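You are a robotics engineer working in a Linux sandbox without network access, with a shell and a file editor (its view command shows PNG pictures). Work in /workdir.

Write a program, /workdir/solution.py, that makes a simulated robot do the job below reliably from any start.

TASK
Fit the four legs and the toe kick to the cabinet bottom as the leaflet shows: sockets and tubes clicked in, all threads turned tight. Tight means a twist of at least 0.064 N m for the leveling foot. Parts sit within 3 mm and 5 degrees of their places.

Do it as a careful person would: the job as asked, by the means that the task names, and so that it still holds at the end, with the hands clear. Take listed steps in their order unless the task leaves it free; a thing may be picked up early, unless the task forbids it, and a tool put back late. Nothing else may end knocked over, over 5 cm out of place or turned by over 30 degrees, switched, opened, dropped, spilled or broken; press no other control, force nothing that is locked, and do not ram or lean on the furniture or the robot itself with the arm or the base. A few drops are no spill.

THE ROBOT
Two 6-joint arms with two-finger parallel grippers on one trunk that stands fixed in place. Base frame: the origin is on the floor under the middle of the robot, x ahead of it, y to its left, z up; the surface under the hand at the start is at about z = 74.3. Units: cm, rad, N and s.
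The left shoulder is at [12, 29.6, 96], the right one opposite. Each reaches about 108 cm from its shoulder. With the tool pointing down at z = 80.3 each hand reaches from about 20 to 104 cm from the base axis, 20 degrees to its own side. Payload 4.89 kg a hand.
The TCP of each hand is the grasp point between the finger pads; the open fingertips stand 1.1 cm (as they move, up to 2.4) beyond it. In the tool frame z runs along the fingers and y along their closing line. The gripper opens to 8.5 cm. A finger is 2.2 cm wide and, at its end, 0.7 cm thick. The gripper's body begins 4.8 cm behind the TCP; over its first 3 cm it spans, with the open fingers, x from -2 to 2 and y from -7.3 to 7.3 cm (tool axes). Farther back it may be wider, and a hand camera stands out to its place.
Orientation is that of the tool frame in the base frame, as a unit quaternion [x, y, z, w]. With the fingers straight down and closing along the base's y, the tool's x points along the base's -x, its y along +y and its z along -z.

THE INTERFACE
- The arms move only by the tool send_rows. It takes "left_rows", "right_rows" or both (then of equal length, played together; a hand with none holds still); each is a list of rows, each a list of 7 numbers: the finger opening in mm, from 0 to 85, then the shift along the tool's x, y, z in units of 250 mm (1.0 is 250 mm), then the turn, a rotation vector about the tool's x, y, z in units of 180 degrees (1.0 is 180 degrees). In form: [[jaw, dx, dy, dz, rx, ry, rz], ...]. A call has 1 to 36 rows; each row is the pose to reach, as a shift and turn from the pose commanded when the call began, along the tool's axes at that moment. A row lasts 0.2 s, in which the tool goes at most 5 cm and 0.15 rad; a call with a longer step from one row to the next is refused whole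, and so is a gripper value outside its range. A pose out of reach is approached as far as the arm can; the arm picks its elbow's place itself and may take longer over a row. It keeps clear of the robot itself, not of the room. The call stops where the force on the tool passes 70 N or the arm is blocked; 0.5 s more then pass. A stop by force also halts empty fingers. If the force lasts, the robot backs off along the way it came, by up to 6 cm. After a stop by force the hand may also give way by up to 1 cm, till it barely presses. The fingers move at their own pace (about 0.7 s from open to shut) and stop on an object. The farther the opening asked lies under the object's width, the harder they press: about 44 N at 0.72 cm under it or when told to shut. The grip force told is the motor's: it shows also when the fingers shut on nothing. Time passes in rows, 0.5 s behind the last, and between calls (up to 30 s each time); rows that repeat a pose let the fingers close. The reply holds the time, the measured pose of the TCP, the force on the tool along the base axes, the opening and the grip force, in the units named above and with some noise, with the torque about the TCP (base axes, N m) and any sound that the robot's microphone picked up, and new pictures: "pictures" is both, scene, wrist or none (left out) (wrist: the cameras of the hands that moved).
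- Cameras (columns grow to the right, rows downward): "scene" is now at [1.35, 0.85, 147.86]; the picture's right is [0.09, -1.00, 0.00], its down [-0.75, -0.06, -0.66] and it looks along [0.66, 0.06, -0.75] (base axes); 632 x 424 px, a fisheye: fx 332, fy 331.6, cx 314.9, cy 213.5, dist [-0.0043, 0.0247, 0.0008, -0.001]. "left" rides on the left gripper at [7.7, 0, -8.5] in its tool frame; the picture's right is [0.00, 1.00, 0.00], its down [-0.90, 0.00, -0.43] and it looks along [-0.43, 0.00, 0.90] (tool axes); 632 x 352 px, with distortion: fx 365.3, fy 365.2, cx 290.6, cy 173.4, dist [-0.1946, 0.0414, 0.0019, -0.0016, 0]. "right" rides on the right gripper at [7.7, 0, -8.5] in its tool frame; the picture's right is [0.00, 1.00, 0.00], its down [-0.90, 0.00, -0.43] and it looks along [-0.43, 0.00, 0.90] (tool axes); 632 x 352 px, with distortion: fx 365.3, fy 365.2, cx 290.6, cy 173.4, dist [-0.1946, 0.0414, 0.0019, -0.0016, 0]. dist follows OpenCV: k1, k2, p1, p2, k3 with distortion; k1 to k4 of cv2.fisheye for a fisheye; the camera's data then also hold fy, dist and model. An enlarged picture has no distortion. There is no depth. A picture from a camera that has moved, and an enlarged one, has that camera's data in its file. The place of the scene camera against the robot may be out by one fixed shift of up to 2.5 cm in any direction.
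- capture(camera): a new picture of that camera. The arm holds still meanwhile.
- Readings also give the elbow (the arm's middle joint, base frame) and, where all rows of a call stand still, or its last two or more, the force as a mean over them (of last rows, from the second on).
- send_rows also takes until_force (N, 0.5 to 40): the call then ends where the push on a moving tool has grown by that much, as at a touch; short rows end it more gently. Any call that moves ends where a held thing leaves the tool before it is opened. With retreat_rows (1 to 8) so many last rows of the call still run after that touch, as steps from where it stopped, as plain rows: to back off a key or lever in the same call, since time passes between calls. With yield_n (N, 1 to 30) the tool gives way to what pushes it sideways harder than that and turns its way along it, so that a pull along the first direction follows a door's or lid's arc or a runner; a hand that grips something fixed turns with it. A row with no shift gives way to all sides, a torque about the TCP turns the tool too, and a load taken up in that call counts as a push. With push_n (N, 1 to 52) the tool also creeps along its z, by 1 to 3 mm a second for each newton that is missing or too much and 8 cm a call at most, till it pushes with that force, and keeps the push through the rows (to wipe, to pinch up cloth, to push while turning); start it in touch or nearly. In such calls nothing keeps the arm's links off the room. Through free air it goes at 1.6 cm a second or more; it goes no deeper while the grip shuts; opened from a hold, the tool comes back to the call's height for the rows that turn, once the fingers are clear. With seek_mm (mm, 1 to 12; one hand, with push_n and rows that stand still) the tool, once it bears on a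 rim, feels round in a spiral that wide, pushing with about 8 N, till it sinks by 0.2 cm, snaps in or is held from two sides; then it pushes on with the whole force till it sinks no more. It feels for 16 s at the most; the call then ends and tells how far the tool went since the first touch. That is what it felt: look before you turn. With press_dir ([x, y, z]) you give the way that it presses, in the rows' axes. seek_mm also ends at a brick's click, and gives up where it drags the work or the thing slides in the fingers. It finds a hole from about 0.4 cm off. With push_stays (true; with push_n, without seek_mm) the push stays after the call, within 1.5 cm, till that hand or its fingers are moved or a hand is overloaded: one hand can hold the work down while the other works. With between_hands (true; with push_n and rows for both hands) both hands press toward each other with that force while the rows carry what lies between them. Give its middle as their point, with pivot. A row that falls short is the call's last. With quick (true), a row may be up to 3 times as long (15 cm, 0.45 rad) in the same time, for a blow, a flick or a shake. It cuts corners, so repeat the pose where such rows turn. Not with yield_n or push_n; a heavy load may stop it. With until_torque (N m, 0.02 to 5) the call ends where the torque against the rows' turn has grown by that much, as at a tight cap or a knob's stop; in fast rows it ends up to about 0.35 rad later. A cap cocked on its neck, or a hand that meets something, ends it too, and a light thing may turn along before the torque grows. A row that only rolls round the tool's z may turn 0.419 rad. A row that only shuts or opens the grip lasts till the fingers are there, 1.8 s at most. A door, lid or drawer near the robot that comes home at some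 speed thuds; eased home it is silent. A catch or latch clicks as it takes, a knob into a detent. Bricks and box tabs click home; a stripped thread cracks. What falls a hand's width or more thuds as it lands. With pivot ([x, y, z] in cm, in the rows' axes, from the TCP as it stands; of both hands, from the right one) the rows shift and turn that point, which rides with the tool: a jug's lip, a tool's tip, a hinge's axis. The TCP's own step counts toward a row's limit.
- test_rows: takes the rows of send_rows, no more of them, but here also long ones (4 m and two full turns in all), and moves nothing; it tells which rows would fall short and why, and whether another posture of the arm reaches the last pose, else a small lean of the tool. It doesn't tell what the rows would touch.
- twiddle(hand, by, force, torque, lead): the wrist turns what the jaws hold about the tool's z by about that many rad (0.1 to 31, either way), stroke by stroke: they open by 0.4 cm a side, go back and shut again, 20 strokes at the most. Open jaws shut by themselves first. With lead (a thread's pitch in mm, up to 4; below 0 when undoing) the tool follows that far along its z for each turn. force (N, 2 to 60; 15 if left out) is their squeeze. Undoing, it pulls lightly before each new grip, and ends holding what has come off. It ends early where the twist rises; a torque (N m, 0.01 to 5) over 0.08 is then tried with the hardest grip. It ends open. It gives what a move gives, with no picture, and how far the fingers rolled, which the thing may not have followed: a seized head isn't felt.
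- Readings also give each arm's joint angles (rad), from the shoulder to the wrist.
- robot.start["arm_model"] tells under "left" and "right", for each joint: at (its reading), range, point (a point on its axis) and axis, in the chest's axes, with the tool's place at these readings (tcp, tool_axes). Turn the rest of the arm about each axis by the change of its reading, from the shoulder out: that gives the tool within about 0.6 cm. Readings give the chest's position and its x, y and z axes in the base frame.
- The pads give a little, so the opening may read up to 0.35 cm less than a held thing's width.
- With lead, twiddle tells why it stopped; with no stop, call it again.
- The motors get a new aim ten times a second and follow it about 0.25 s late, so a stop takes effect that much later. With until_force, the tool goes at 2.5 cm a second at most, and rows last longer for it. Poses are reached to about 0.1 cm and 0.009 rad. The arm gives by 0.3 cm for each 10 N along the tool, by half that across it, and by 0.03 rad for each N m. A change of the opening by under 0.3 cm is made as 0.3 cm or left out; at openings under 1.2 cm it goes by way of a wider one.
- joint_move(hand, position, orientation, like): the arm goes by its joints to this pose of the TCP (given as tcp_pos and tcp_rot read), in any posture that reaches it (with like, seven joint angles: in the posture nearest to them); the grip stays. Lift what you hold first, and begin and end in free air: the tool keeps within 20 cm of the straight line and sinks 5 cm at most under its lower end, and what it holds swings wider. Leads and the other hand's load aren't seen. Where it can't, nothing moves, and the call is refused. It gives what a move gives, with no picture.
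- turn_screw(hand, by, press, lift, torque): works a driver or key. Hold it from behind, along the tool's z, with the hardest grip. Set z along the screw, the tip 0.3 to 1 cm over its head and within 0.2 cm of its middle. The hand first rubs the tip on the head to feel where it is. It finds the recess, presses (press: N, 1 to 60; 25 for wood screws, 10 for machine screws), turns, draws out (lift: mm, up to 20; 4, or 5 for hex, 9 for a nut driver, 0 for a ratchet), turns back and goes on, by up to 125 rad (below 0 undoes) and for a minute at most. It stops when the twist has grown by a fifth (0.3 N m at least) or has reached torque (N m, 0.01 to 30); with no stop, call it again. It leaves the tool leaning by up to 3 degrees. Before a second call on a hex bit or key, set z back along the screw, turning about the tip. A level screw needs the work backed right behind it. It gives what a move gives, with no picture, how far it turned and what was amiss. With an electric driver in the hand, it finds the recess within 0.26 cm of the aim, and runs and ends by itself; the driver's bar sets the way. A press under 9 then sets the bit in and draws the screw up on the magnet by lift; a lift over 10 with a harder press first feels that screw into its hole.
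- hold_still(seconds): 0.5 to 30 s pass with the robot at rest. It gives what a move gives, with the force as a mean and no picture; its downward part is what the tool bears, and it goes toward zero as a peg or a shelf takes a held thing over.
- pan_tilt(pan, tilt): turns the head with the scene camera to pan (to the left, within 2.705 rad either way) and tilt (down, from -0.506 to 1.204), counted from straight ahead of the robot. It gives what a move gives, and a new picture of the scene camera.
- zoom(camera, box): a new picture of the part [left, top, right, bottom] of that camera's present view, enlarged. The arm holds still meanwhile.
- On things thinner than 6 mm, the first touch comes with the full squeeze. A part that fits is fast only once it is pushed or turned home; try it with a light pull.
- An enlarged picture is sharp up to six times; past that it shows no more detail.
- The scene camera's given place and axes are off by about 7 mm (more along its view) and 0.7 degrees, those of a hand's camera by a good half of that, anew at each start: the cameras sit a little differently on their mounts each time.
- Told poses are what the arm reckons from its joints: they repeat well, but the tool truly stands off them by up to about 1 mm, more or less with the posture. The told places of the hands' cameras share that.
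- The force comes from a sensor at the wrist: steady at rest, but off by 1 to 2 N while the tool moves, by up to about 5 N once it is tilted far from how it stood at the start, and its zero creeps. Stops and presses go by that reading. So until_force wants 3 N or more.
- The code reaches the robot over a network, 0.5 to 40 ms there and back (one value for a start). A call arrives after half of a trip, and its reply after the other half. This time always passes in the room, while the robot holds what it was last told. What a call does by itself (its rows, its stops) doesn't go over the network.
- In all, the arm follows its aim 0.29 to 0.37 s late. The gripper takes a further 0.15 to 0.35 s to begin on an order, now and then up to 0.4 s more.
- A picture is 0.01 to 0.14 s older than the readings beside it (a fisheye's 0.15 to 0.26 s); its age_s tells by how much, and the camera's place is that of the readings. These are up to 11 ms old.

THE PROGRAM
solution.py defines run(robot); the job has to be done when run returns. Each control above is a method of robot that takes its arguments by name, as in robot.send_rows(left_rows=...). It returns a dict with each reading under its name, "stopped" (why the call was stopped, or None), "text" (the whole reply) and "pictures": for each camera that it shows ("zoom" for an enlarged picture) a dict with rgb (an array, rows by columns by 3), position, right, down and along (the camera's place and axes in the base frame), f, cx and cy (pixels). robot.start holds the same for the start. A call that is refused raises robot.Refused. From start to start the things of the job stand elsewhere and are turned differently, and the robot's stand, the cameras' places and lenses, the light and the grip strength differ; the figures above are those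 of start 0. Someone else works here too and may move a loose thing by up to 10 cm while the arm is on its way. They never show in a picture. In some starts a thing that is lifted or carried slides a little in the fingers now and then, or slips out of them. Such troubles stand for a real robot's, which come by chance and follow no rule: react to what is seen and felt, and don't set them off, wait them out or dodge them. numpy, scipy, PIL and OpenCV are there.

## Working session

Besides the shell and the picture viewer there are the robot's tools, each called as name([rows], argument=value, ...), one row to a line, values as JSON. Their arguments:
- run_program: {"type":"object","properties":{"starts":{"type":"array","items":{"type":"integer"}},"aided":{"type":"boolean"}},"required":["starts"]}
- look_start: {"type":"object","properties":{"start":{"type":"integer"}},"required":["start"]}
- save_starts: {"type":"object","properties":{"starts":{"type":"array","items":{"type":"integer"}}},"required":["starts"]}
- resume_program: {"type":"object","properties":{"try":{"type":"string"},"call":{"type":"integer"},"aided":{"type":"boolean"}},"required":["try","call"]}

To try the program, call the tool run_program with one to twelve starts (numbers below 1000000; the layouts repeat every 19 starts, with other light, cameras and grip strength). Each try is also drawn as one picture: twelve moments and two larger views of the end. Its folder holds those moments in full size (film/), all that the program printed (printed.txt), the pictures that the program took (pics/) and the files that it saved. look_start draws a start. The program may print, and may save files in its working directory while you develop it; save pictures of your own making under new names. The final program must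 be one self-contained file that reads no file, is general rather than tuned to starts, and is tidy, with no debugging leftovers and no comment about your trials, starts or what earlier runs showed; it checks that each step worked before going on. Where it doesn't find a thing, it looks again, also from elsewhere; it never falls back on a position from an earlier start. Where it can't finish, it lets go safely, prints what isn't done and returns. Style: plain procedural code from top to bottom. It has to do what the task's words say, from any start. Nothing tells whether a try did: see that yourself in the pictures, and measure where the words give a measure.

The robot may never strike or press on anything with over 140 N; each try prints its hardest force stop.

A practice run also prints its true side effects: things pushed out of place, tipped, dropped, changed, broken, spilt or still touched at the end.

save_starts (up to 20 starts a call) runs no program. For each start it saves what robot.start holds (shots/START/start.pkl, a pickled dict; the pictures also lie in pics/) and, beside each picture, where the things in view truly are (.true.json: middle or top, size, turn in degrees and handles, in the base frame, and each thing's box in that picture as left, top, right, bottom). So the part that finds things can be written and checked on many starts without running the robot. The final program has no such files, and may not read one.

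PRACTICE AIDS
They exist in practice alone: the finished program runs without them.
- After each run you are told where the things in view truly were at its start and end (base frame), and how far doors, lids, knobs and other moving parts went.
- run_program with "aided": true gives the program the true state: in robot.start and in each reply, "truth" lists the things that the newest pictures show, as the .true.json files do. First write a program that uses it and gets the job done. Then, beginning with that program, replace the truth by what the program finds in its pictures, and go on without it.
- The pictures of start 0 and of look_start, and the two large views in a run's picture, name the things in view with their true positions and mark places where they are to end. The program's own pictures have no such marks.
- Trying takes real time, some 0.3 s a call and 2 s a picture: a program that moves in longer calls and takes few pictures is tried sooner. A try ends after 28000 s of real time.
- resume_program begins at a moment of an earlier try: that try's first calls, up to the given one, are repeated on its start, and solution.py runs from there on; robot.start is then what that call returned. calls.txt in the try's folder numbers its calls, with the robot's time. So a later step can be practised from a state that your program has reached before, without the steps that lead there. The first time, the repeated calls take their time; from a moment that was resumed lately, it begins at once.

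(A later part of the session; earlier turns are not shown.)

run_program(starts=[62,63,64,65,66,67,68,69,70,71,72,73], aided=true)

```text
start 62: the program ran to its end; ended at 1283 s after 436 calls; force stops 0; side effects: none; picture: runs/031_start62/film.png
truly, at the start (base frame, cm): toe kick clip middle [47.9, -22.9, 75.2], turned -166.0 degrees; toe kick clip middle [61.4, -40.9, 75.2], turned -141.0 degrees; toe kick board middle [76.4, -21.5, 79.5], turned -90.0 degrees; leg socket middle [70.6, 63.5, 75.8], turned 79.0 degrees; leg tube middle [52.1, 37.4, 75.7], turned 29.0 degrees; leveling foot middle [50.2, -38.4, 75.7], turned -121.0 degrees; leg socket middle [65.8, 32.7, 75.8], turned 107.0 degrees; leg tube middle [84.8, 12.7, 75.7], turned 78.0 degrees; leveling foot middle [70.0, -39.3, 75.7], turned -11.0 degrees; leg socket middle [80.6, 52.8, 75.8], turned -139.0 degrees; leg tube middle [85.2, 30.3, 75.7], turned -75.0 degrees; leveling foot middle [70.2, -16.9, 75.7], turned 34.0 degrees; leg socket middle [84.6, 41.6, 75.8], turned 35.0 degrees; leg tube middle [53.3, 47.5, 75.7], turned -131.0 degrees; leveling foot middle [86.4, -27.1, 75.7], turned -175.0 degrees; cabinet bottom panel middle [66.5, 11.0, 75.2], turned -90.0 degrees
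truly, at the end (base frame, cm): toe kick clip middle [60.2, 20.7, 79.9], turned -90.0 degrees; toe kick clip middle [60.2, 1.1, 79.9], turned -89.0 degrees; toe kick board middle [56.9, 10.8, 81.1], turned -90.0 degrees; leg socket middle [61.1, 1.2, 77.0], turned 1.0 degrees; leg tube middle [75.5, 20.8, 81.2], turned 168.0 degrees; leveling foot middle [61.1, 1.2, 85.3], turned 104.0 degrees; leg socket middle [75.5, 20.8, 77.0], turned 90.0 degrees; leg tube middle [61.1, 20.8, 81.2], turned 176.0 degrees; leveling foot middle [75.5, 1.2, 85.3], turned -143.0 degrees; leg socket middle [61.1, 20.8, 77.0], turned -180.0 degrees; leg tube middle [75.5, 1.2, 81.2], turned 152.0 degrees; leveling foot middle [75.5, 20.8, 85.3], turned -112.0 degrees; leg socket middle [75.5, 1.2, 77.0], turned 0.0 degrees; leg tube middle [61.1, 1.2, 81.2], turned 152.0 degrees; leveling foot middle [61.1, 20.8, 85.3], turned 50.0 degrees
Trouble: the socket slipped from the grip
The legs and the toe kick are fitted.
END calls 436 time 1283.5 cpu 32 fitted 14

start 63: the program ran to its end; ended at 1175 s after 393 calls; force stops 0; side effects: none; picture: runs/031_start63/film.png
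truly, at the start (base frame, cm): toe kick clip middle [69.8, -39.9, 75.2], turned -42.0 degrees; toe kick clip middle [95.8, -35.3, 75.2], turned -123.0 degrees; toe kick board middle [86.4, -31.5, 79.5], turned -90.0 degrees; leg socket middle [76.8, 49.5, 75.8], turned 151.0 degrees; leg tube middle [85.7, 40.3, 75.7], turned -66.0 degrees; leveling foot middle [60.0, -23.1, 75.7], turned 100.0 degrees; leg socket middle [108.6, 25.2, 75.8], turned -156.0 degrees; leg tube middle [95.7, 24.7, 75.7], turned 34.0 degrees; leveling foot middle [78.6, -21.2, 75.7], turned 27.0 degrees; leg socket middle [68.2, 22.2, 75.8], turned -166.0 degrees; leg tube middle [84.1, 29.4, 75.7], turned 56.0 degrees; leveling foot middle [93.4, -22.1, 75.7], turned 121.0 degrees; leg socket middle [74.4, 35.8, 75.8], turned 49.0 degrees; leg tube middle [63.0, 41.3, 75.7], turned 75.0 degrees; leveling foot middle [78.9, -32.4, 75.7], turned -168.0 degrees; cabinet bottom panel middle [76.5, 1.0, 75.2], turned -90.0 degrees
truly, at the end (base frame, cm): toe kick clip middle [70.3, -8.8, 79.9], turned -89.0 degrees; toe kick clip middle [70.5, 10.8, 79.9], turned -90.0 degrees; toe kick board middle [67.0, 0.9, 81.1], turned -90.0 degrees; leg socket middle [71.3, -8.8, 77.0], turned 91.0 degrees; leg tube middle [71.3, 10.8, 81.2], turned -178.0 degrees; leveling foot middle [85.7, 10.8, 85.3], turned -54.0 degrees; leg socket middle [71.3, 10.8, 77.0], turned 180.0 degrees; leg tube middle [71.3, -8.8, 81.2], turned 152.0 degrees; leveling foot middle [71.3, 10.8, 85.3], turned -123.0 degrees; leg socket middle [85.7, -8.8, 77.0], turned 180.0 degrees; leg tube middle [85.7, 10.8, 81.2], turned 165.0 degrees; leveling foot middle [71.3, -8.8, 85.3], turned -32.0 degrees; leg socket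 middle [85.7, 10.8, 77.0], turned 0.0 degrees; leg tube middle [85.7, -8.8, 81.2], turned 163.0 degrees; leveling foot middle [85.7, -8.8, 85.3], turned 38.0 degrees
The legs and the toe kick are fitted.
END calls 393 time 1175.1 cpu 26 fitted 14

start 64: the program ran to its end; ended at 1351 s after 463 calls; force stops 0; side effects: none; picture: runs/031_start64/film.png
truly, at the start (base frame, cm): toe kick clip middle [76.8, -46.0, 75.2], turned 175.0 degrees; toe kick clip middle [85.5, -34.1, 75.2], turned -164.0 degrees; toe kick board middle [91.4, -31.5, 79.5], turned -90.0 degrees; leg socket middle [73.9, 22.9, 75.8], turned 50.0 degrees; leg tube middle [85.5, 30.5, 75.7], turned 17.0 degrees; leveling foot middle [63.8, -20.6, 75.7], turned -30.0 degrees; leg socket middle [75.2, 31.9, 75.8], turned -105.0 degrees; leg tube middle [84.7, 22.9, 75.7], turned -157.0 degrees; leveling foot middle [85.2, -26.0, 75.7], turned -164.0 degrees; leg socket middle [85.7, 39.6, 75.8], turned -27.0 degrees; leg tube middle [104.6, 23.2, 75.7], turned 119.0 degrees; leveling foot middle [71.0, -18.0, 75.7], turned -175.0 degrees; leg socket middle [100.6, 47.8, 75.8], turned 168.0 degrees; leg tube middle [68.9, 44.2, 75.7], turned -128.0 degrees; leveling foot middle [64.3, -35.9, 76.5], turned 138.0 degrees; cabinet bottom panel middle [81.5, 1.0, 75.2], turned -90.0 degrees
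truly, at the end (base frame, cm): toe kick clip middle [75.2, -8.5, 79.9], turned -91.0 degrees; toe kick clip middle [75.4, 11.1, 79.9], turned -91.0 degrees; toe kick board middle [72.0, 1.4, 81.1], turned -91.0 degrees; leg socket middle [76.2, 11.0, 77.0], turned 0.0 degrees; leg tube middle [90.4, -8.7, 81.2], turned 156.0 degrees; leveling foot middle [90.4, -8.7, 85.3], turned 171.0 degrees; leg socket middle [90.4, -8.7, 77.0], turned 180.0 degrees; leg tube middle [90.6, 10.9, 81.2], turned 158.0 degrees; leveling foot middle [90.6, 10.9, 85.3], turned 73.0 degrees; leg socket middle [90.6, 10.9, 77.0], turned -91.0 degrees; leg tube middle [76.2, 11.0, 81.2], turned -137.0 degrees; leveling foot middle [76.2, 11.0, 85.3], turned -85.0 degrees; leg socket middle [76.0, -8.6, 77.0], turned 88.0 degrees; leg tube middle [76.0, -8.6, 81.2], turned 140.0 degrees; leveling foot middle [76.0, -8.6, 85.3], turned 30.0 degrees
The legs and the toe kick are fitted.
END calls 463 time 1350.7 cpu 40 fitted 14

start 65: the program ran to its end; ended at 1311 s after 475 calls; force stops 0; side effects: none; picture: runs/031_start65/film.png
truly, at the start (base frame, cm): toe kick clip middle [86.4, -36.9, 75.2], turned 109.0 degrees; toe kick clip middle [76.0, -36.3, 75.2], turned 177.0 degrees; toe kick board middle [86.4, -16.5, 79.5], turned -90.0 degrees; leg socket middle [83.4, 63.9, 75.8], turned -149.0 degrees; leg tube middle [95.7, 19.7, 75.7], turned 62.0 degrees; leveling foot middle [64.4, -7.4, 76.7], turned -90.0 degrees; leg socket middle [68.3, 49.8, 75.8], turned 76.0 degrees; leg tube middle [59.1, 31.8, 75.7], turned 60.0 degrees; leveling foot middle [66.2, -20.2, 75.7], turned 27.0 degrees; leg socket middle [68.8, 37.8, 75.8], turned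 24.0 degrees; leg tube middle [78.9, 47.8, 75.7], turned -40.0 degrees; leveling foot middle [80.3, -5.7, 75.7], turned -29.0 degrees; leg socket middle [95.1, 45.1, 75.8], turned -50.0 degrees; leg tube middle [85.1, 39.8, 75.7], turned 40.0 degrees; leveling foot middle [95.1, -6.8, 75.7], turned 125.0 degrees; cabinet bottom panel middle [76.5, 16.0, 75.2], turned -90.0 degrees
truly, at the end (base frame, cm): toe kick clip middle [70.5, 25.8, 79.9], turned -91.0 degrees; toe kick clip middle [70.5, 6.2, 79.9], turned -90.0 degrees; toe kick board middle [67.2, 16.1, 81.1], turned -90.0 degrees; leg socket middle [85.7, 25.8, 77.0], turned -180.0 degrees; leg tube middle [85.8, 6.2, 81.2], turned 161.0 degrees; leveling foot middle [71.4, 6.2, 85.3], turned 110.0 degrees; leg socket middle [85.8, 6.2, 77.0], turned 2.0 degrees; leg tube middle [71.3, 25.8, 81.2], turned -179.0 degrees; leveling foot middle [85.7, 25.8, 85.3], turned -47.0 degrees; leg socket middle [71.3, 25.8, 77.0], turned 0.0 degrees; leg tube middle [85.7, 25.8, 81.2], turned -179.0 degrees; leveling foot middle [85.8, 6.2, 85.3], turned 172.0 degrees; leg socket middle [71.4, 6.2, 77.0], turned -90.0 degrees; leg tube middle [71.4, 6.2, 81.2], turned 129.0 degrees; leveling foot middle [71.3, 25.8, 85.3], turned -47.0 degrees
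Trouble: the tube slipped from the grip
The legs and the toe kick are fitted.
END calls 475 time 1311.1 cpu 39 fitted 14

start 66: the program ran to its end; ended at 1424 s after 490 calls; force stops 0; side effects: none; picture: runs/031_start66/film.png
truly, at the start (base frame, cm): toe kick clip middle [65.8, -23.9, 75.2], turned 88.0 degrees; toe kick clip middle [68.6, -35.1, 75.2], turned 24.0 degrees; toe kick board middle [91.4, -16.5, 79.5], turned -90.0 degrees; leg socket middle [67.6, 63.5, 75.8], turned 99.0 degrees; leg tube middle [67.0, 40.1, 75.7], turned -10.0 degrees; leveling foot middle [69.4, -7.4, 76.7], turned -90.0 degrees; leg socket middle [69.6, 53.1, 75.8], turned -96.0 degrees; leveling foot middle [78.2, -22.7, 75.7], turned -76.0 degrees; leg socket middle [88.3, 52.4, 75.8], turned 164.0 degrees; leg tube middle [80.4, 39.6, 75.7], turned 107.0 degrees; leveling foot middle [61.8, 1.2, 75.7], turned 71.0 degrees; leg socket middle [103.1, 38.6, 75.8], turned 91.0 degrees; leg tube middle [105.6, 55.6, 75.7], turned 83.0 degrees; leveling foot middle [83.9, -10.6, 75.7], turned 64.0 degrees; cabinet bottom panel middle [81.5, 16.0, 75.2], turned -90.0 degrees
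truly, at the end (base frame, cm): toe kick clip middle [75.3, 25.8, 79.9], turned -91.0 degrees; toe kick clip middle [75.4, 6.2, 79.9], turned -90.0 degrees; toe kick board middle [72.1, 16.0, 81.1], turned -90.0 degrees; leg socket middle [90.7, 25.8, 77.0], turned 90.0 degrees; leg tube middle [90.7, 6.2, 81.2], turned 162.0 degrees; leveling foot middle [76.3, 25.8, 85.3], turned 123.0 degrees; leg socket middle [76.3, 6.2, 77.0], turned -90.0 degrees; leg tube middle [76.3, 6.2, 81.2], turned -73.0 degrees; leveling foot middle [76.3, 6.2, 85.3], turned 121.0 degrees; leg socket middle [90.7, 6.2, 77.0], turned 90.0 degrees; leg tube middle [90.7, 25.8, 81.2], turned 177.0 degrees; leveling foot middle [90.7, 25.8, 85.3], turned -78.0 degrees; leg socket middle [76.3, 25.8, 77.0], turned 89.0 degrees; leg tube middle [76.3, 25.8, 81.2], turned -163.0 degrees; leveling foot middle [90.7, 6.2, 85.3], turned -118.0 degrees
Trouble: the tube slipped from the grip
The legs and the toe kick are fitted.
END calls 490 time 1424.0 cpu 280 fitted 14

start 67: the program ran to its end; ended at 1489 s after 516 calls; force stops 0; side effects: none; picture: runs/031_start67/film.png
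truly, at the start (base frame, cm): toe kick clip middle [78.8, -48.2, 75.2], turned 89.0 degrees; toe kick board middle [91.4, -36.5, 79.5], turned -90.0 degrees; leg socket middle [72.0, 21.9, 75.8], turned 11.0 degrees; leg tube middle [79.8, 23.5, 75.7], turned 77.0 degrees; leveling foot middle [69.8, -42.8, 75.7], turned 88.0 degrees; leg socket middle [75.3, 39.8, 75.8], turned 172.0 degrees; leg tube middle [84.2, 39.9, 75.7], turned -72.0 degrees; leveling foot middle [103.6, -28.4, 75.7], turned 159.0 degrees; leg socket middle [63.5, 8.2, 75.8], turned 88.0 degrees; leg tube middle [81.1, 14.2, 75.7], turned -13.0 degrees; leveling foot middle [85.2, -25.1, 75.7], turned 19.0 degrees; leg socket middle [93.6, 17.4, 75.8], turned -55.0 degrees; leg tube middle [100.7, 21.4, 75.7], turned 70.0 degrees; leveling foot middle [72.7, -56.2, 75.7], turned 54.0 degrees
truly, at the end (base frame, cm): toe kick clip middle [75.6, -13.9, 79.9], turned -90.0 degrees; toe kick board middle [72.3, -4.2, 81.1], turned -90.0 degrees; leg socket middle [90.7, 5.7, 77.0], turned 0.0 degrees; leg tube middle [90.8, -13.9, 81.2], turned 144.0 degrees; leveling foot middle [76.4, -13.9, 85.3], turned -40.0 degrees; leg socket middle [76.4, -13.9, 77.0], turned 90.0 degrees; leg tube middle [76.3, 5.7, 81.2], turned -135.0 degrees; leveling foot middle [76.3, 5.7, 85.3], turned -41.0 degrees; leg socket middle [90.8, -13.9, 77.0], turned 90.0 degrees; leg tube middle [90.7, 5.7, 81.2], turned -160.0 degrees; leveling foot middle [90.7, 5.7, 85.3], turned -121.0 degrees; leg socket middle [76.3, 5.7, 77.0], turned -89.0 degrees; leg tube middle [76.4, -13.9, 81.2], turned 134.0 degrees; leveling foot middle [90.8, -13.9, 85.3], turned -86.0 degrees
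The legs and the toe kick are fitted.
END calls 516 time 1488.9 cpu 229 fitted 14

start 68: the program ran to its end; ended at 1126 s after 390 calls; force stops 0; side effects: none; picture: runs/031_start68/film.png
truly, at the start (base frame, cm): toe kick clip middle [84.6, -23.6, 75.2], turned -143.0 degrees; toe kick clip middle [65.7, -28.3, 75.2], turned -80.0 degrees; toe kick board middle [76.4, -21.5, 79.5], turned -90.0 degrees; leg socket middle [79.4, 35.8, 75.8], turned 85.0 degrees; leg tube middle [56.6, 34.2, 75.7], turned 115.0 degrees; leveling foot middle [55.6, -30.1, 75.7], turned -112.0 degrees; leg socket middle [56.7, 44.9, 75.8], turned 132.0 degrees; leg tube middle [85.2, 13.8, 75.7], turned -123.0 degrees; leveling foot middle [70.2, -11.4, 75.7], turned 179.0 degrees; leg socket middle [63.4, 57.3, 75.8], turned -165.0 degrees; leg tube middle [86.1, 51.4, 75.7], turned 29.0 degrees; leveling foot middle [69.2, -38.3, 75.7], turned 162.0 degrees; leg socket middle [78.7, 60.8, 75.8], turned 92.0 degrees; leg tube middle [72.6, 48.9, 75.7], turned 86.0 degrees; leveling foot middle [58.0, -40.9, 75.7], turned 34.0 degrees; cabinet bottom panel middle [66.5, 11.0, 75.2], turned -90.0 degrees
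truly, at the end (base frame, cm): toe kick clip middle [60.2, 20.7, 79.9], turned -90.0 degrees; toe kick clip middle [60.2, 1.2, 79.9], turned -90.0 degrees; toe kick board middle [56.9, 10.9, 81.1], turned -90.0 degrees; leg socket middle [75.5, 20.7, 77.0], turned 90.0 degrees; leg tube middle [61.1, 1.1, 81.2], turned 153.0 degrees; leveling foot middle [61.1, 20.7, 85.3], turned 103.0 degrees; leg socket middle [75.5, 1.1, 77.0], turned 90.0 degrees; leg tube middle [75.5, 1.1, 81.2], turned 172.0 degrees; leveling foot middle [75.5, 20.7, 85.3], turned 35.0 degrees; leg socket middle [61.1, 1.1, 77.0], turned -180.0 degrees; leg tube middle [75.5, 20.7, 81.2], turned 174.0 degrees; leveling foot middle [61.1, 1.1, 85.3], turned 35.0 degrees; leg socket middle [61.1, 20.7, 77.0], turned 90.0 degrees; leg tube middle [61.1, 20.7, 81.2], turned 172.0 degrees; leveling foot middle [75.5, 1.1, 85.3], turned -107.0 degrees
The legs and the toe kick are fitted.
END calls 390 time 1125.8 cpu 26 fitted 14

start 69: the program ran to its end; ended at 1270 s after 442 calls; force stops 0; side effects: none; picture: runs/031_start69/film.png
truly, at the start (base frame, cm): toe kick clip middle [75.6, -41.2, 75.2], turned 96.0 degrees; toe kick clip middle [97.7, -21.8, 75.2], turned -155.0 degrees; toe kick board middle [91.4, -31.5, 79.5], turned -90.0 degrees; leg socket middle [79.8, 48.8, 75.8], turned -58.0 degrees; leg tube middle [85.3, 25.5, 75.7], turned -32.0 degrees; leveling foot middle [61.5, -13.3, 75.7], turned -126.0 degrees; leg socket middle [65.9, 29.2, 75.8], turned 21.0 degrees; leg tube middle [75.7, 34.5, 75.7], turned -21.0 degrees; leveling foot middle [64.7, -28.9, 75.7], turned -32.0 degrees; leg socket middle [75.0, 22.8, 75.8], turned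 92.0 degrees; leg tube middle [100.9, 16.3, 75.7], turned 112.0 degrees; leveling foot middle [81.9, -21.4, 75.7], turned -84.0 degrees; leg socket middle [98.5, 34.3, 75.8], turned 168.0 degrees; leg tube middle [87.2, 37.7, 75.7], turned 53.0 degrees; leveling foot middle [82.2, -51.8, 75.7], turned 175.0 degrees; cabinet bottom panel middle [81.5, 1.0, 75.2], turned -90.0 degrees
truly, at the end (base frame, cm): toe kick clip middle [75.1, -8.8, 79.9], turned -91.0 degrees; toe kick clip middle [75.3, 10.8, 79.9], turned -91.0 degrees; toe kick board middle [71.9, 1.0, 81.1], turned -91.0 degrees; leg socket middle [90.6, 10.7, 77.0], turned -90.0 degrees; leg tube middle [90.6, 10.7, 81.2], turned 169.0 degrees; leveling foot middle [90.6, 10.7, 85.3], turned 83.0 degrees; leg socket middle [76.2, 10.7, 77.0], turned 0.0 degrees; leg tube middle [76.1, -8.9, 81.2], turned 146.0 degrees; leveling foot middle [76.1, -8.9, 85.3], turned -178.0 degrees; leg socket middle [90.5, -8.9, 77.0], turned 89.0 degrees; leg tube middle [76.2, 10.7, 81.2], turned 178.0 degrees; leveling foot middle [76.2, 10.7, 85.3], turned 87.0 degrees; leg socket middle [76.1, -8.9, 77.0], turned -180.0 degrees; leg tube middle [90.5, -8.9, 81.2], turned 171.0 degrees; leveling foot middle [90.5, -8.9, 85.3], turned 41.0 degrees
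The legs and the toe kick are fitted.
END calls 442 time 1269.8 cpu 32 fitted 14

start 70: the program ran to its end; ended at 1172 s after 398 calls; force stops 0; side effects: none; picture: runs/031_start70/film.png
truly, at the start (base frame, cm): toe kick clip middle [51.1, -35.2, 75.2], turned 176.0 degrees; toe kick clip middle [77.8, -9.1, 75.2], turned -157.0 degrees; toe kick board middle [71.4, -16.5, 79.5], turned -90.0 degrees; leg socket middle [52.2, 47.2, 75.8], turned 165.0 degrees; leg tube middle [80.0, 39.7, 75.7], turned 62.0 degrees; leveling foot middle [62.7, -31.6, 75.7], turned 21.0 degrees; leg socket middle [48.5, 37.3, 75.8], turned -93.0 degrees; leg tube middle [46.1, 60.8, 75.7], turned -96.0 degrees; leveling foot middle [65.7, -18.8, 75.7], turned -67.0 degrees; leg socket middle [56.6, 58.7, 75.8], turned 91.0 degrees; leg tube middle [85.7, 52.9, 75.7], turned -119.0 degrees; leveling foot middle [60.6, -2.5, 75.7], turned -13.0 degrees; leg socket middle [66.4, 69.4, 75.8], turned 100.0 degrees; leg tube middle [71.3, 49.8, 75.7], turned 85.0 degrees; leveling foot middle [49.2, -23.4, 75.7], turned -53.0 degrees; cabinet bottom panel middle [61.5, 16.0, 75.2], turned -90.0 degrees
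truly, at the end (base frame, cm): toe kick clip middle [55.6, 6.0, 79.9], turned -89.0 degrees; toe kick clip middle [55.3, 25.6, 79.9], turned -89.0 degrees; toe kick board middle [52.2, 15.8, 81.1], turned -89.0 degrees; leg socket middle [56.4, 6.0, 77.0], turned 90.0 degrees; leg tube middle [70.6, 25.7, 81.2], turned -174.0 degrees; leveling foot middle [56.4, 6.0, 85.3], turned -109.0 degrees; leg socket middle [70.6, 25.7, 77.0], turned -89.0 degrees; leg tube middle [56.4, 6.0, 81.2], turned 153.0 degrees; leveling foot middle [70.8, 6.1, 85.3], turned 142.0 degrees; leg socket middle [70.8, 6.1, 77.0], turned 1.0 degrees; leg tube middle [56.2, 25.6, 81.2], turned -172.0 degrees; leveling foot middle [56.2, 25.6, 85.3], turned 147.0 degrees; leg socket middle [56.2, 25.6, 77.0], turned 91.0 degrees; leg tube middle [70.8, 6.1, 81.2], turned 161.0 degrees; leveling foot middle [70.6, 25.7, 85.3], turned 177.0 degrees
The legs and the toe kick are fitted.
END calls 398 time 1172.3 cpu 29 fitted 14

start 71: the program ran to its end; ended at 1187 s after 402 calls; force stops 0; side effects: none; picture: runs/031_start71/film.png
truly, at the start (base frame, cm): toe kick clip middle [63.7, -46.5, 75.2], turned -84.0 degrees; toe kick clip middle [50.1, -34.2, 75.2], turned 54.0 degrees; toe kick board middle [76.4, -26.5, 79.5], turned -90.0 degrees; leg socket middle [55.1, 36.9, 75.8], turned -1.0 degrees; leg tube middle [69.6, 33.6, 75.7], turned -73.0 degrees; leveling foot middle [52.1, -13.0, 75.7], turned -13.0 degrees; leg socket middle [70.3, 43.4, 75.8], turned -154.0 degrees; leg tube middle [84.5, 44.9, 75.7], turned -54.0 degrees; leg socket middle [89.3, 37.2, 75.8], turned 82.0 degrees; leg tube middle [74.2, 57.0, 75.7], turned -86.0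 degrees; leveling foot middle [68.4, -16.2, 75.7], turned 69.0 degrees; leg socket middle [80.5, 31.6, 75.8], turned 95.0 degrees; leg tube middle [84.2, 51.3, 75.7], turned 2.0 degrees; leveling foot middle [64.3, -29.9, 75.7], turned 159.0 degrees; cabinet bottom panel middle [66.5, 6.0, 75.2], turned -90.0 degrees
truly, at the end (base frame, cm): toe kick clip middle [60.3, -3.7, 79.9], turned -90.0 degrees; toe kick clip middle [60.3, 15.9, 79.9], turned -91.0 degrees; toe kick board middle [57.0, 6.2, 81.1], turned -90.0 degrees; leg socket middle [75.6, 15.9, 77.0], turned 0.0 degrees; leg tube middle [75.5, -3.7, 81.2], turned -163.0 degrees; leveling foot middle [75.6, 15.9, 85.3], turned 128.0 degrees; leg socket middle [61.2, 15.9, 77.0], turned 180.0 degrees; leg tube middle [75.6, 15.9, 81.2], turned 144.0 degrees; leveling foot middle [61.2, 15.9, 85.3], turned 124.0 degrees; leg socket middle [61.1, -3.7, 77.0], turned 90.0 degrees; leg tube middle [61.2, 15.9, 81.2], turned -180.0 degrees; leveling foot middle [75.5, -3.7, 85.3], turned -89.0 degrees; leg socket middle [75.5, -3.7, 77.0], turned 90.0 degrees; leg tube middle [61.1, -3.7, 81.2], turned 149.0 degrees; leveling foot middle [61.1, -3.7, 85.3], turned 21.0 degrees
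Trouble: the tube slipped from the grip
The legs and the toe kick are fitted.
END calls 402 time 1187.2 cpu 32 fitted 14

start 72: the program ran to its end; ended at 1123 s after 387 calls; force stops 0; side effects: none; picture: runs/031_start72/film.png
truly, at the start (base frame, cm): toe kick clip middle [67.2, -47.1, 75.2], turned -68.0 degrees; toe kick clip middle [49.7, -39.1, 75.2], turned 44.0 degrees; toe kick board middle [76.4, -26.5, 79.5], turned -90.0 degrees; leg socket middle [68.2, 35.4, 75.8], turned 71.0 degrees; leg tube middle [73.6, 46.0, 75.7], turned 58.0 degrees; leveling foot middle [49.3, -18.7, 75.7], turned 80.0 degrees; leg socket middle [48.1, 30.6, 75.8], turned 0.0 degrees; leg tube middle [56.3, 32.1, 75.7], turned -148.0 degrees; leveling foot middle [59.3, -33.9, 75.7], turned -127.0 degrees; leg socket middle [84.5, 57.3, 75.8], turned 132.0 degrees; leg tube middle [73.1, 27.6, 75.7], turned 170.0 degrees; leveling foot middle [70.3, -17.0, 75.7], turned -161.0 degrees; leg socket middle [83.5, 39.2, 75.8], turned 173.0 degrees; leg tube middle [52.5, 45.4, 75.7], turned -142.0 degrees; leveling foot middle [69.4, -26.0, 75.7], turned -23.0 degrees; cabinet bottom panel middle [66.5, 6.0, 75.2], turned -90.0 degrees
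truly, at the end (base frame, cm): toe kick clip middle [60.4, -3.8, 79.9], turned -90.0 degrees; toe kick clip middle [60.4, 15.8, 79.9], turned -90.0 degrees; toe kick board middle [57.1, 6.1, 81.1], turned -90.0 degrees; leg socket middle [75.7, 15.8, 77.0], turned 90.0 degrees; leg tube middle [75.7, -3.8, 81.2], turned 157.0 degrees; leveling foot middle [75.7, 15.8, 85.3], turned -62.0 degrees; leg socket middle [75.7, -3.8, 77.0], turned -1.0 degrees; leg tube middle [61.3, 15.8, 81.2], turned 159.0 degrees; leveling foot middle [61.3, 15.8, 85.3], turned 111.0 degrees; leg socket middle [61.3, 15.8, 77.0], turned 91.0 degrees; leg tube middle [61.3, -3.8, 81.2], turned 147.0 degrees; leveling foot middle [61.3, -3.8, 85.3], turned 50.0 degrees; leg socket middle [61.3, -3.8, 77.0], turned 90.0 degrees; leg tube middle [75.7, 15.8, 81.2], turned 148.0 degrees; leveling foot middle [75.7, -3.8, 85.3], turned -178.0 degrees
The legs and the toe kick are fitted.
END calls 387 time 1123.1 cpu 23 fitted 14

start 73: the program ran to its end; ended at 1194 s after 420 calls; force stops 0; side effects: none; picture: runs/031_start73/film.png
truly, at the start (base frame, cm): toe kick clip middle [56.7, -22.6, 75.2], turned 86.0 degrees; toe kick clip middle [72.4, -19.9, 75.2], turned 149.0 degrees; toe kick board middle [81.4, -16.5, 79.5], turned -90.0 degrees; leg socket middle [90.6, 35.5, 75.8], turned 174.0 degrees; leg tube middle [91.9, 15.3, 75.7], turned -86.0 degrees; leveling foot middle [72.4, -6.4, 75.7], turned -42.0 degrees; leg socket middle [86.9, 45.7, 75.8], turned 43.0 degrees; leg tube middle [76.2, 41.9, 75.7], turned 102.0 degrees; leveling foot middle [59.8, -35.7, 75.7], turned 8.0 degrees; leg socket middle [89.5, 63.1, 75.8], turned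 135.0 degrees; leg tube middle [57.5, 48.2, 75.7], turned -128.0 degrees; leveling foot middle [92.3, -10.5, 75.7], turned 86.0 degrees; leg socket middle [61.4, 59.1, 75.8], turned 113.0 degrees; leg tube middle [68.1, 40.0, 75.7], turned -52.0 degrees; leveling foot middle [92.5, 0.8, 75.7], turned 121.0 degrees; cabinet bottom panel middle [71.5, 16.0, 75.2], turned -90.0 degrees
truly, at the end (base frame, cm): toe kick clip middle [65.4, 6.1, 79.9], turned -90.0 degrees; toe kick clip middle [65.4, 25.8, 79.9], turned -90.0 degrees; toe kick board middle [62.1, 15.9, 81.1], turned -90.0 degrees; leg socket middle [80.7, 6.1, 77.0], turned 180.0 degrees; leg tube middle [80.7, 6.1, 81.2], turned 159.0 degrees; leveling foot middle [66.3, 25.8, 85.3], turned 156.0 degrees; leg socket middle [66.3, 25.8, 77.0], turned 0.0 degrees; leg tube middle [80.7, 25.7, 81.2], turned -176.0 degrees; leveling foot middle [80.7, 25.7, 85.3], turned -121.0 degrees; leg socket middle [66.3, 6.2, 77.0], turned 90.0 degrees; leg tube middle [66.3, 6.2, 81.2], turned 160.0 degrees; leveling foot middle [66.3, 6.2, 85.3], turned -62.0 degrees; leg socket middle [80.7, 25.7, 77.0], turned 90.0 degrees; leg tube middle [66.3, 25.8, 81.2], turned 176.0 degrees; leveling foot middle [80.7, 6.1, 85.3], turned -51.0 degrees
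The legs and the toe kick are fitted.
END calls 420 time 1193.7 cpu 28 fitted 14
```

```bash
cd /workdir && ls && wc -l src/*.py && cat build.py
```

```text
base0.py
build.py
cal0.py
cal1.py
dev.py
devwrap.py
e1.py
e2.py
e3.py
e4.py
e5.py
e6.py
e7.py
e8.py
e9.py
ed.py
lib.py
lib6.py
mont.py
ov.py
pics
rep.py
runs
shots
show.sh
solution.py
src
st.py
st2.py
start0
t1.py
t10.py
t11.py
t12.py
t13.py
t14.py
t15.py
t16.py
t17.py
t18.py
t19.py
t2.py
t20.py
t21.py
t22.py
t23.py
t24.py
t25.py
t26.py
t27.py
t28.py
t29.py
t3.py
t30.py
t31.py
t32.py
t33.py
t34.py
t35.py
t4.py
t5.py
t6.py
t7.py
t8.py
t9.py
tmp
v1.py
v2.py
v3.py
x1.py
x2.py
x3.py
  210 src/p1.py
  425 src/p2.py
  325 src/p3.py
  351 src/p4.py
  333 src/p5.py
  136 src/p6.py
   77 src/p7.py
 1857 total
import sys,glob,pickle,base64
src=''.join(open(f).read() for f in sorted(glob.glob('src/p*.py')))
if sys.argv[1]!='final':
    src+=open('devwrap.py').read()
if sys.argv[1]=='resume':
    f=open(glob.glob('runs/'+sys.argv[2]+'/states.pkl')[0],'rb'); S=[]
    try:
        while True: S.append(pickle.load(f))
    except EOFError: pass
    s=[s for s in S if s[0]<=int(sys.argv[3]) and s[1]==(sys.argv[4] if len(sys.argv)>4 else 'install')][-1]
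    print('resume at call',s[0],s[1])
    src=src.replace('RESUME = None','RESUME = %r'%base64.b64encode(s[2]).decode())
if len(sys.argv)>5 or sys.argv[1]=='extra': src+=open(sys.argv[-1]).read()
open('solution.py','w').write(src)
compile(src,'solution.py','exec')
```

```bash
cd /workdir && cat src/p3.py
```

```text
# ---------------------------------------------------------------- room and reach

ARM_BASE = {"left": np.array([6.0, 42, 96]), "right": np.array([6.0, -42, 96])}
LONGEST_STRETCH = 81.4
DOWN = np.diag([-1.0, 1, -1])
CAMERA_PLACE, CAMERA_AXIS = np.array([7.7, 0, -8.5]), unit(np.array([-0.43, 0, 0.9]))


def nearest_hand(point):
    return min(HANDS, key=lambda hand: length(point - ARM_BASE[hand]))


def tool_rotation(heading, tilt=0.0):
    """Fingers down, camera on the side away from the heading, then tipped toward the heading."""
    return turn(Z, heading) @ turn(Y, -np.asarray(tilt)) @ DOWN


def arm_posture(hand, tools):
    """Swing, pitch, lean and roll of the wrist, stretch of the arm, and points along the wrist."""
    along, camera_side = tools[..., :3, 2], tools[..., :3, 0]
    wrist = tools[..., :3, 3] - 24.2 * along
    offset = wrist - ARM_BASE[hand]
    swing = np.arctan2(offset[..., 1], offset[..., 0]) + SIDE[hand] * np.arcsin(13.4 / length(offset[..., :2]).clip(14))
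    outward = np.stack([np.cos(swing), np.sin(swing), 0 * swing], -1)
    across = np.cross(Z, outward)
    link = unit(np.cross(along, across))
    joint = wrist - 10 * link
    stretch = np.hypot(((joint - ARM_BASE[hand]) * outward).sum(-1), joint[..., 2] - ARM_BASE[hand][2])
    angles = np.stack([swing, np.arctan2(link[..., 2], (link * outward).sum(-1)), np.arcsin((along * across).sum(-1).clip(-1, 1)),
                       np.arctan2((np.cross(link, camera_side) * along).sum(-1), -(link * camera_side).sum(-1))], -1)
    points = [wrist, (wrist + joint) / 2] + [joint + SIDE[hand] * side * across for side in (0, 7, 13)]
    return angles, stretch, np.stack(points, -2)


def wrist_rotation(angles):
    swing, pitch, lean, roll = np.moveaxis(angles, -1, 0)
    return turn(Z, swing) @ turn(Y, -pitch) @ turn(X, lean) @ turn(Z, roll) @ DOWN


def strain(hand, tools, rise=0.0):
    """How awkward poses are for an arm that must also get so much higher; infinite out of reach."""
    angles, stretch, points = arm_posture(hand, shifted(tools, rise * Z))
    _, pitch, lean, roll = np.moveaxis(angles, -1, 0)
    possible = (stretch < LONGEST_STRETCH) & (abs(roll) < 2.95) & (abs(lean) < 1.05) & (pitch > -0.9) & (pitch < 1.3)
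    possible &= (points[..., 0].min(-1) > 14) & (length(points[..., :2]).min(-1) > 28)
    possible &= abs(points[..., 1] - state["room"][1, 3]).max(-1) < 78
    cost = 0.015 * (stretch - 74).clip(0) ** 2 + 0.04 * roll ** 2 + 0.3 * lean ** 2 + 0.8 * pitch.clip(max=0) ** 2
    return np.where(possible, cost, np.inf)


def within_reach(hand, tools):
    """The poses, drawn in toward the shoulder as far as it takes."""
    for _ in range(4):
        excess = (arm_posture(hand, tools)[1] - LONGEST_STRETCH + 0.05).clip(0)
        tools = shifted(tools, unit((ARM_BASE[hand] - tools[..., :3, 3]) * (X + Y)) * 1.1 * excess[..., None])
    return tools


def gripper_balls(width):
    """The gripper and its camera as balls in the tool frame: x, y, z and radius."""
    tip, half = fingertip(width), width / 2
    finger = [(x, half + 0.35, tip - back, 0.37) for x in (-0.8, 0, 0.8) for back in (0.33, 1.1)]
    finger += [(side * x, y, z, radius) for side in (-1, 1) for x, y, z, radius in (
        (1.05, half + 0.65, tip - 0.05, 0), (0.5, half + 0.65, tip - 2, 0.65), (0.5, half + 0.7, tip - 3.1, 0.7),
        (0.4, half + 1, tip - 4.3, 1.1), (0.9, half / 2 + 1.3, tip - 6.5, 1.2))]
    finger += list(np.linspace((0, half + 2.3, tip - 5, 0.9), (0, min(5.7 + half / 4, 6.4), -6.3 - 0.6 * half, 1.1), 4))
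    finger += [(0, 2, -6.8, 2), (0, 3.5, -8.6, 2), (-5.4, 1.1, -8.2, 0.3)]
    body = [(0, 0, z, 4.1) for z in (-11.5, -14.5, -18, -21)]
    body += [(0, 0, -6.8, 2), (8.3, 0, -9.7, 2.2), (5.2, 0, -11.3, 1.2), (-4.3, 0, -9.4, 1.5), (-4.3, 0, -11.2, 1.5)]
    return np.vstack([finger, np.multiply(finger, [1, -1, 1, 1]), body])


def footprint(points):
    """An upright prism round some points: middle, direction, half sides, corner radius and top."""
    hull = cv2.convexHull(points[:, :2].astype(np.float32))
    (x, y), (first, second), degrees = cv2.minAreaRect(hull)
    radius = min(first, second) / 2 if cv2.contourArea(hull) < 0.88 * first * second else 0
    angle = math.radians(degrees)
    return [x, y, math.cos(angle), math.sin(angle), first / 2 - radius, second / 2 - radius, radius, points[:, 2].max()]


def seat(kind, leg, height=None):
    """The pose of a part on a leg, fitted unless a height over the panel is given."""
    return state["panel"] @ pose([*leg, SEATED[kind] if height is None else height])


def fitted_pieces(kinds=PARTS, without=None):
    """The pieces of the parts fitted so far, in the panel's frame."""
    return [apply(place, piece) for (kind, leg), place in state["fitted"].items()
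            if kind in kinds and leg != without for piece in SHAPE[kind][:3 if kind == "clip" else 2]]


def obstacles(without_part=None, without_leg=None):
    solids = [apply(state["panel"], piece) for piece in SHAPE["panel"] + fitted_pieces(without=without_leg)]
    solids += state["walls"] + [state["room"][:3, 3] + piece for piece in ROOM]
    if state["holder"] is not None:
        solids.append(apply(state["holder"], VERTICES["holder"]))
    if state["stand"] is not None:
        solids.append(apply(state["stand"], block((-2.3, 2.3), (-5.1, 5.1), [1.5])))
    if state["board"] is not None:
        solids += [apply(state["board"], piece) for piece in SHAPE["board"] + BRACKETS]
    for part in state["loose"]:
        if part is not without_part:
            solids += [apply(part["pose"], piece) for piece in SHAPE[part["kind"]][:3]]
    return np.array([footprint(points) for points in solids])


def distance_to(prisms, points):
    """Signed distance from each point to the nearest prism, up to 10 cm."""
    nearest = np.full(points.shape[:-1], 10.0)
    for x, y, cos, sin, half_x, half_y, radius, top in prisms:
        size = half_x + half_y + radius + 10
        near = (points[..., 2] < top + 10) & (abs(points[..., 1] - y) < size) & (abs(points[..., 0] - x) < size)
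        dx, dy, above = (points[near] - [x, y, top]).T
        u, v = abs(dx * cos + dy * sin) - half_x, abs(dy * cos - dx * sin) - half_y
        beside = np.hypot(u.clip(0), v.clip(0)) + np.maximum(u, v).clip(max=0) - radius
        nearest[near] = np.minimum(nearest[near], np.hypot(beside.clip(0), above.clip(0)) + np.maximum(beside, above).clip(max=0))
    return nearest


def clearance(hand, tools, width, prisms, floor, load=np.zeros((0, 3)), headroom=0.05):
    """The gap between each pose of the hand, with its load, and what stands higher than the floor."""
    balls = np.vstack([gripper_balls(width), np.c_[load, np.zeros(len(load))]])
    centres = balls[:, :3] @ np.swapaxes(tools[..., :3, :3], -1, -2) + tools[..., None, :3, 3]
    centres = np.concatenate([centres, arm_posture(hand, tools)[2]], -2)
    radii = np.append(balls[:, 3], [6.5] * 5)
    gaps = (distance_to(prisms[prisms[:, 7] > floor + 0.35], centres) - radii).min(-1)
    return np.where((centres[..., 2] - radii).min(-1) > floor + headroom, gaps, -1)


def blocked(eyes, points, prisms):
    """The share of the points that each eye can't see."""
    rays = unit(eyes[..., None, :] - points)
    probes = points[:, None] + rays[..., None, :] * np.arange(1, 16, 0.7)[:, None]
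    return (distance_to(prisms, probes) < 0).any(-1).mean(-1)


# ---------------------------------------------------------------- choosing grasps

def spans(headings, x=0.0, aside=0.0):
    """For each heading of the hand, that heading and the point of a part midway between the pads."""
    return [(heading, x - aside * math.sin(heading), aside * math.cos(heading)) for heading in headings]


# The ways to hold each part, the usual one first: the width across the pads, the spans, the hand's
# greatest tilt against the part's axis, and the grips. A grip tells at what height the fingers'
# middle line crosses the span's point and how far below it the fingertips may come.
ROUND = circle_angles(24)
HOLDS = {
    "socket": [(4.0, spans(ROUND), 1.2, [(3.2, 1.2)]), (5.4, spans(circle_angles(4)), PI, [(1.25, 0.85)])],
    "tube": [(3.4, spans(circle_angles(48)), PI, [(5.6, 1.35), (4.4, 1.35), (7.0, 1.35), (5.6, 0.5), (3.2, 0.5), (7.4, 0.5)])],
    "clip": [(4.3, spans(ROUND[abs(np.sin(ROUND)) < 0.72]), PI, [(1.5, 1.15)]),
             (0.8, spans(ROUND[np.sin(ROUND) < 0.6], aside=1.75) + spans(ROUND[np.sin(ROUND) > -0.6], aside=-1.75), 0.46,
              [(1.5, 1.1), (1.6, 0.8)]),
             (5.9, spans((-PI / 2, PI / 2), -0.8), PI, [(1.5, 1.15), (0.7, 1.0)])],
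    "foot": [(5.05, spans(ROUND), PI, [(2.75, 1.4), (3.0, 0.9), (2.15, 1.0)])],
}
# The directions of each part that may point up when it is laid down anew, the best one first.
LAYINGS = {"socket": [Z, leaning(110)], "tube": [X], "clip": [Z, Y, -Y], "foot": [Z, leaning(49), X]}
# The tilts of the hand against the part's axis with which it can be fitted: least, best and most.
FITTING_TILTS = {"socket": (-0.31, 0, 0.8), "tube": (0.55, 0.8, 1.1), "clip": (-0.31, 0, 0.65), "foot": (0, 0, 0.21)}


def squared_up(kind, frame):
    """The same pose, with a round part spun about its axis till its y axis is level."""
    if kind not in ROUND_PARTS or abs(frame[2, 2]) > 0.999:
        return frame
    across = unit(np.cross(frame[:3, 2], Z))
    return pose(frame[:3, 3], np.array([np.cross(across, frame[:3, 2]), across, frame[:3, 2]]).T)


def grasps(kind, frame, hold):
    """Tool poses in the part's frame that come from above, their costs and their tilts."""
    width, places, greatest_tilt, grips = hold
    tilts = np.append(np.arange(-21, 21) * 0.15, [0.04, 0.07, 0.1, 0.125, 0.175, 0.2] if kind == "foot" else [])
    place, tilt, grip = (values.ravel() for values in np.meshgrid(np.arange(len(places)), tilts, np.arange(len(grips))))
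    (heading, x, y), (crossing, drop) = np.array(places)[place].T, np.array(grips)[grip].T
    rotations = tool_rotation(heading, tilt)
    pointing = (frame[2, :3] @ rotations)[:, 1:]
    slant = np.arccos(-pointing[:, 1].clip(-1, 1))
    beyond = ((drop - 1.1 * np.sin(slant)) / np.cos(slant).clip(0.3)).clip(0.4, 1.3)
    tools = pose(np.c_[x, y, crossing] - rotations[:, :, 2] * (fingertip(width) - beyond)[:, None], rotations)
    usable = (abs(pointing[:, 0]) < 0.52) & (pointing[:, 1] < -0.42) & (abs(tilt) < greatest_tilt + 0.01)
    costs = 0.25 * grip + 8 * abs(pointing[:, 0]) + 0.5 * (1 + pointing[:, 1])
    return tools[usable], costs[usable], tilt[usable]


def pose_costs(hand, tools, width, prisms, floor, rise, load=np.zeros((0, 3))):
    """The cost of putting the hand at each pose from above."""
    costs = np.maximum(strain(hand, tools), strain(hand, tools, rise))
    reachable = np.isfinite(costs)
    gaps = clearance(hand, tools[reachable], width, prisms, floor, load)
    costs[reachable] += np.where(gaps > 0.05, 0.5 / gaps.clip(0.05, 2), np.inf)
    return costs


def backed_off(tools, distance):
    """The poses moved upward in the plane of the pads."""
    closing = tools[..., :3, 1]
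    return shifted(tools, distance * unit(Z - closing[..., 2:] * closing))


def pick_costs(hand, part, tools, width):
    """Costs of the grasps of a lying part, and for each how far to open the fingers."""
    prisms, floor, goals = obstacles(part), bottom_of(part["kind"], part["pose"]), part["pose"] @ tools
    openings = width + np.array([1.6, 0.7])
    shut = pose_costs(hand, goals, width, prisms, floor + 0.15, 2)
    costs = [np.max([shut] + [pose_costs(hand, backed_off(goals, back), opening, prisms, floor, 2) for back in (0, 2.5)], 0) + extra
             for opening, extra in zip(openings, (0, 0.8))]
    failures = sum(gap_between(goals, failed) < 4.5 for failed in state["failed grasps"])
    unseen = part.get("seen by") not in (None, hand)
    return np.min(costs, 0) + 4 * failures + 1.5 * unseen, openings[np.argmin(costs, 0)]


def seat_choices(kind, leg):
    count = {"socket": 4, "clip": 1}.get(kind, 36)
    return seat(kind, leg) @ pose(rotation=turn(Z, circle_angles(count)))


def seat_costs(hand, kind, leg, tools, width, without_part=None):
    rise = MOUTH[kind] - SEATED[kind] + 0.6
    return pose_costs(hand, tools, width + 1.6, obstacles(without_part, leg), state["panel"][2, 3], rise)


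def cheapest(costs, count):
    order = np.argsort(costs)[:count]
    return order[np.isfinite(costs[order])]


def direct_plan(part, leg):
    """The best grasp, by either hand, with which a part can go straight to its seat."""
    kind = part["kind"]
    width = HOLDS[kind][0][0]
    tools, costs, tilts = grasps(kind, part["pose"], HOLDS[kind][0])
    least, best, most = FITTING_TILTS[kind]
    fitting = (tilts >= least) & (tilts <= most)
    tools, costs = tools[fitting], (costs + (8 if kind == "foot" else 1.5) * abs(tilts - best))[fitting]
    plan = {"cost": np.inf}
    for hand in HANDS:
        totals, openings = pick_costs(hand, part, tools, width)
        good = cheapest(totals + costs, 40)
        if len(good):
            placing = seat_costs(hand, kind, leg, seat_choices(kind, leg)[:, None] @ tools[good], width, part)
            totals = totals[good] + costs[good] + placing.min(0)
            if totals.min() < plan["cost"]:
                choice = good[totals.argmin()]
                plan = {"cost": totals.min(), "hand": hand, "grasp": tools[choice], "opening": openings[choice],
                        "width": width, "stage": None}
    return plan


def staging_places(kind, up):
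    """Poses in which a part can be laid on the middle of the panel or on the table beside it."""
    spots = [apply(state["panel"], spot) for spot in ((-7, 0, 0), (2, 0, 0), (-8, 30, -PANEL_HEIGHT), (-8, -46, -PANEL_HEIGHT))]
    return np.array([resting(kind, turn(Z, heading) @ levelling(up), spot, spot[2]) for spot in spots for heading in circle_angles(12)])


def staging_costs(hand, kind, places, tools, width, without_part=None):
    """Costs of laying a part at each place with each grasp."""
    prisms, costs = obstacles(without_part), np.full((len(places), len(tools)), np.inf)
    for row, place in zip(costs, places):
        floor, from_above = bottom_of(kind, place), (place @ tools)[:, 2, 2] < -0.42
        if distance_to(prisms[prisms[:, 7] > floor + 0.35], apply(place, VERTICES[kind])).min() > 1.5:
            row[from_above] = pose_costs(hand, place @ tools[from_above], width + 1.6, prisms, floor, 3)
            row += 0.02 * length(place[:3, 3] - state["panel"][:3, 3])
    return costs


def spins(kind):
    """The turns about its axis that leave a part the same."""
    return pose(rotation=turn(Z, circle_angles(72 if kind in ROUND_PARTS else 1)))


def staged_plan(part, leg, hold, up, taken_as=None):
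    """The best way to lay a part down anew, with a certain direction of it pointing up.

    With taken_as, the part is gripped as if it lay in that pose.
    """
    kind, width = part["kind"], hold[0]
    taken_as = part["pose"] if taken_as is None else taken_as
    tools, costs, _ = grasps(kind, taken_as, hold)
    tools = inverse(part["pose"]) @ taken_as @ tools
    places, options = staging_places(kind, up), []
    for hand in HANDS:
        picking, openings = pick_costs(hand, part, tools, width)
        good = cheapest(picking + costs, 80)
        if len(good):
            spun = spins(kind)[:, None] @ tools[good]
            upright = spun[(3 * abs(spun[..., :3, 1] @ up) + spun[..., :3, 2] @ up).argmin(0), np.arange(len(good))]
            totals = staging_costs(hand, kind, places, upright, width, part) + (picking + costs)[good]
            options += [{"cost": row.min() + 3, "hand": hand, "grasp": tools[choice], "opening": openings[choice], "width": width,
                         "stage": place} for place, row, choice in zip(places, totals, good[totals.argmin(1)])]
    plan = {"cost": np.inf}
    for option in sorted(options, key=lambda option: option["cost"]):
        if option["cost"] + 1.5 >= plan["cost"]:
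            break
        option["cost"] += onward_cost({"kind": kind, "pose": option["stage"]}, leg, up)
        plan = min(plan, option, key=lambda option: option["cost"])
    return plan


def onward_cost(laid, leg, up):
    """What it takes to go on with a part that was laid down; if not in the best way, it may be laid down again."""
    best_up, direct = LAYINGS[laid["kind"]][0], direct_plan(laid, leg)["cost"]
    if direct < 15 or up is best_up:
        return min(direct, 15)
    return min([30] + [staged_plan(laid, leg, hold, best_up)["cost"] for hold in HOLDS[laid["kind"]]])


def plan_for(part, leg):
    """How to get a part to a leg: directly if that is easy, or else by way of laying it down anew."""
    kind = part["kind"]
    part["pose"] = squared_up(kind, part["pose"])
    plan = direct_plan(part, leg)
    for rank, (up, hold) in enumerate(itertools.product(LAYINGS[kind], HOLDS[kind])):
        if plan["cost"] > 6 + 3 * rank:
            staged = staged_plan(part, leg, hold, up)
            plan = min(plan, dict(staged, cost=staged["cost"] + 3 * rank), key=lambda option: option["cost"])
    if "grasp" not in plan and kind == "foot" and part["pose"][2, 2] > -0.5:
        head = apply(part["pose"], 2.7 * Z)
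        upright = resting(kind, np.eye(3), head, bottom_of(kind, part["pose"]))
        plan = staged_plan(part, leg, HOLDS[kind][0], part["pose"][2, :3], taken_as=upright)
    return dict(plan, part=part)
```

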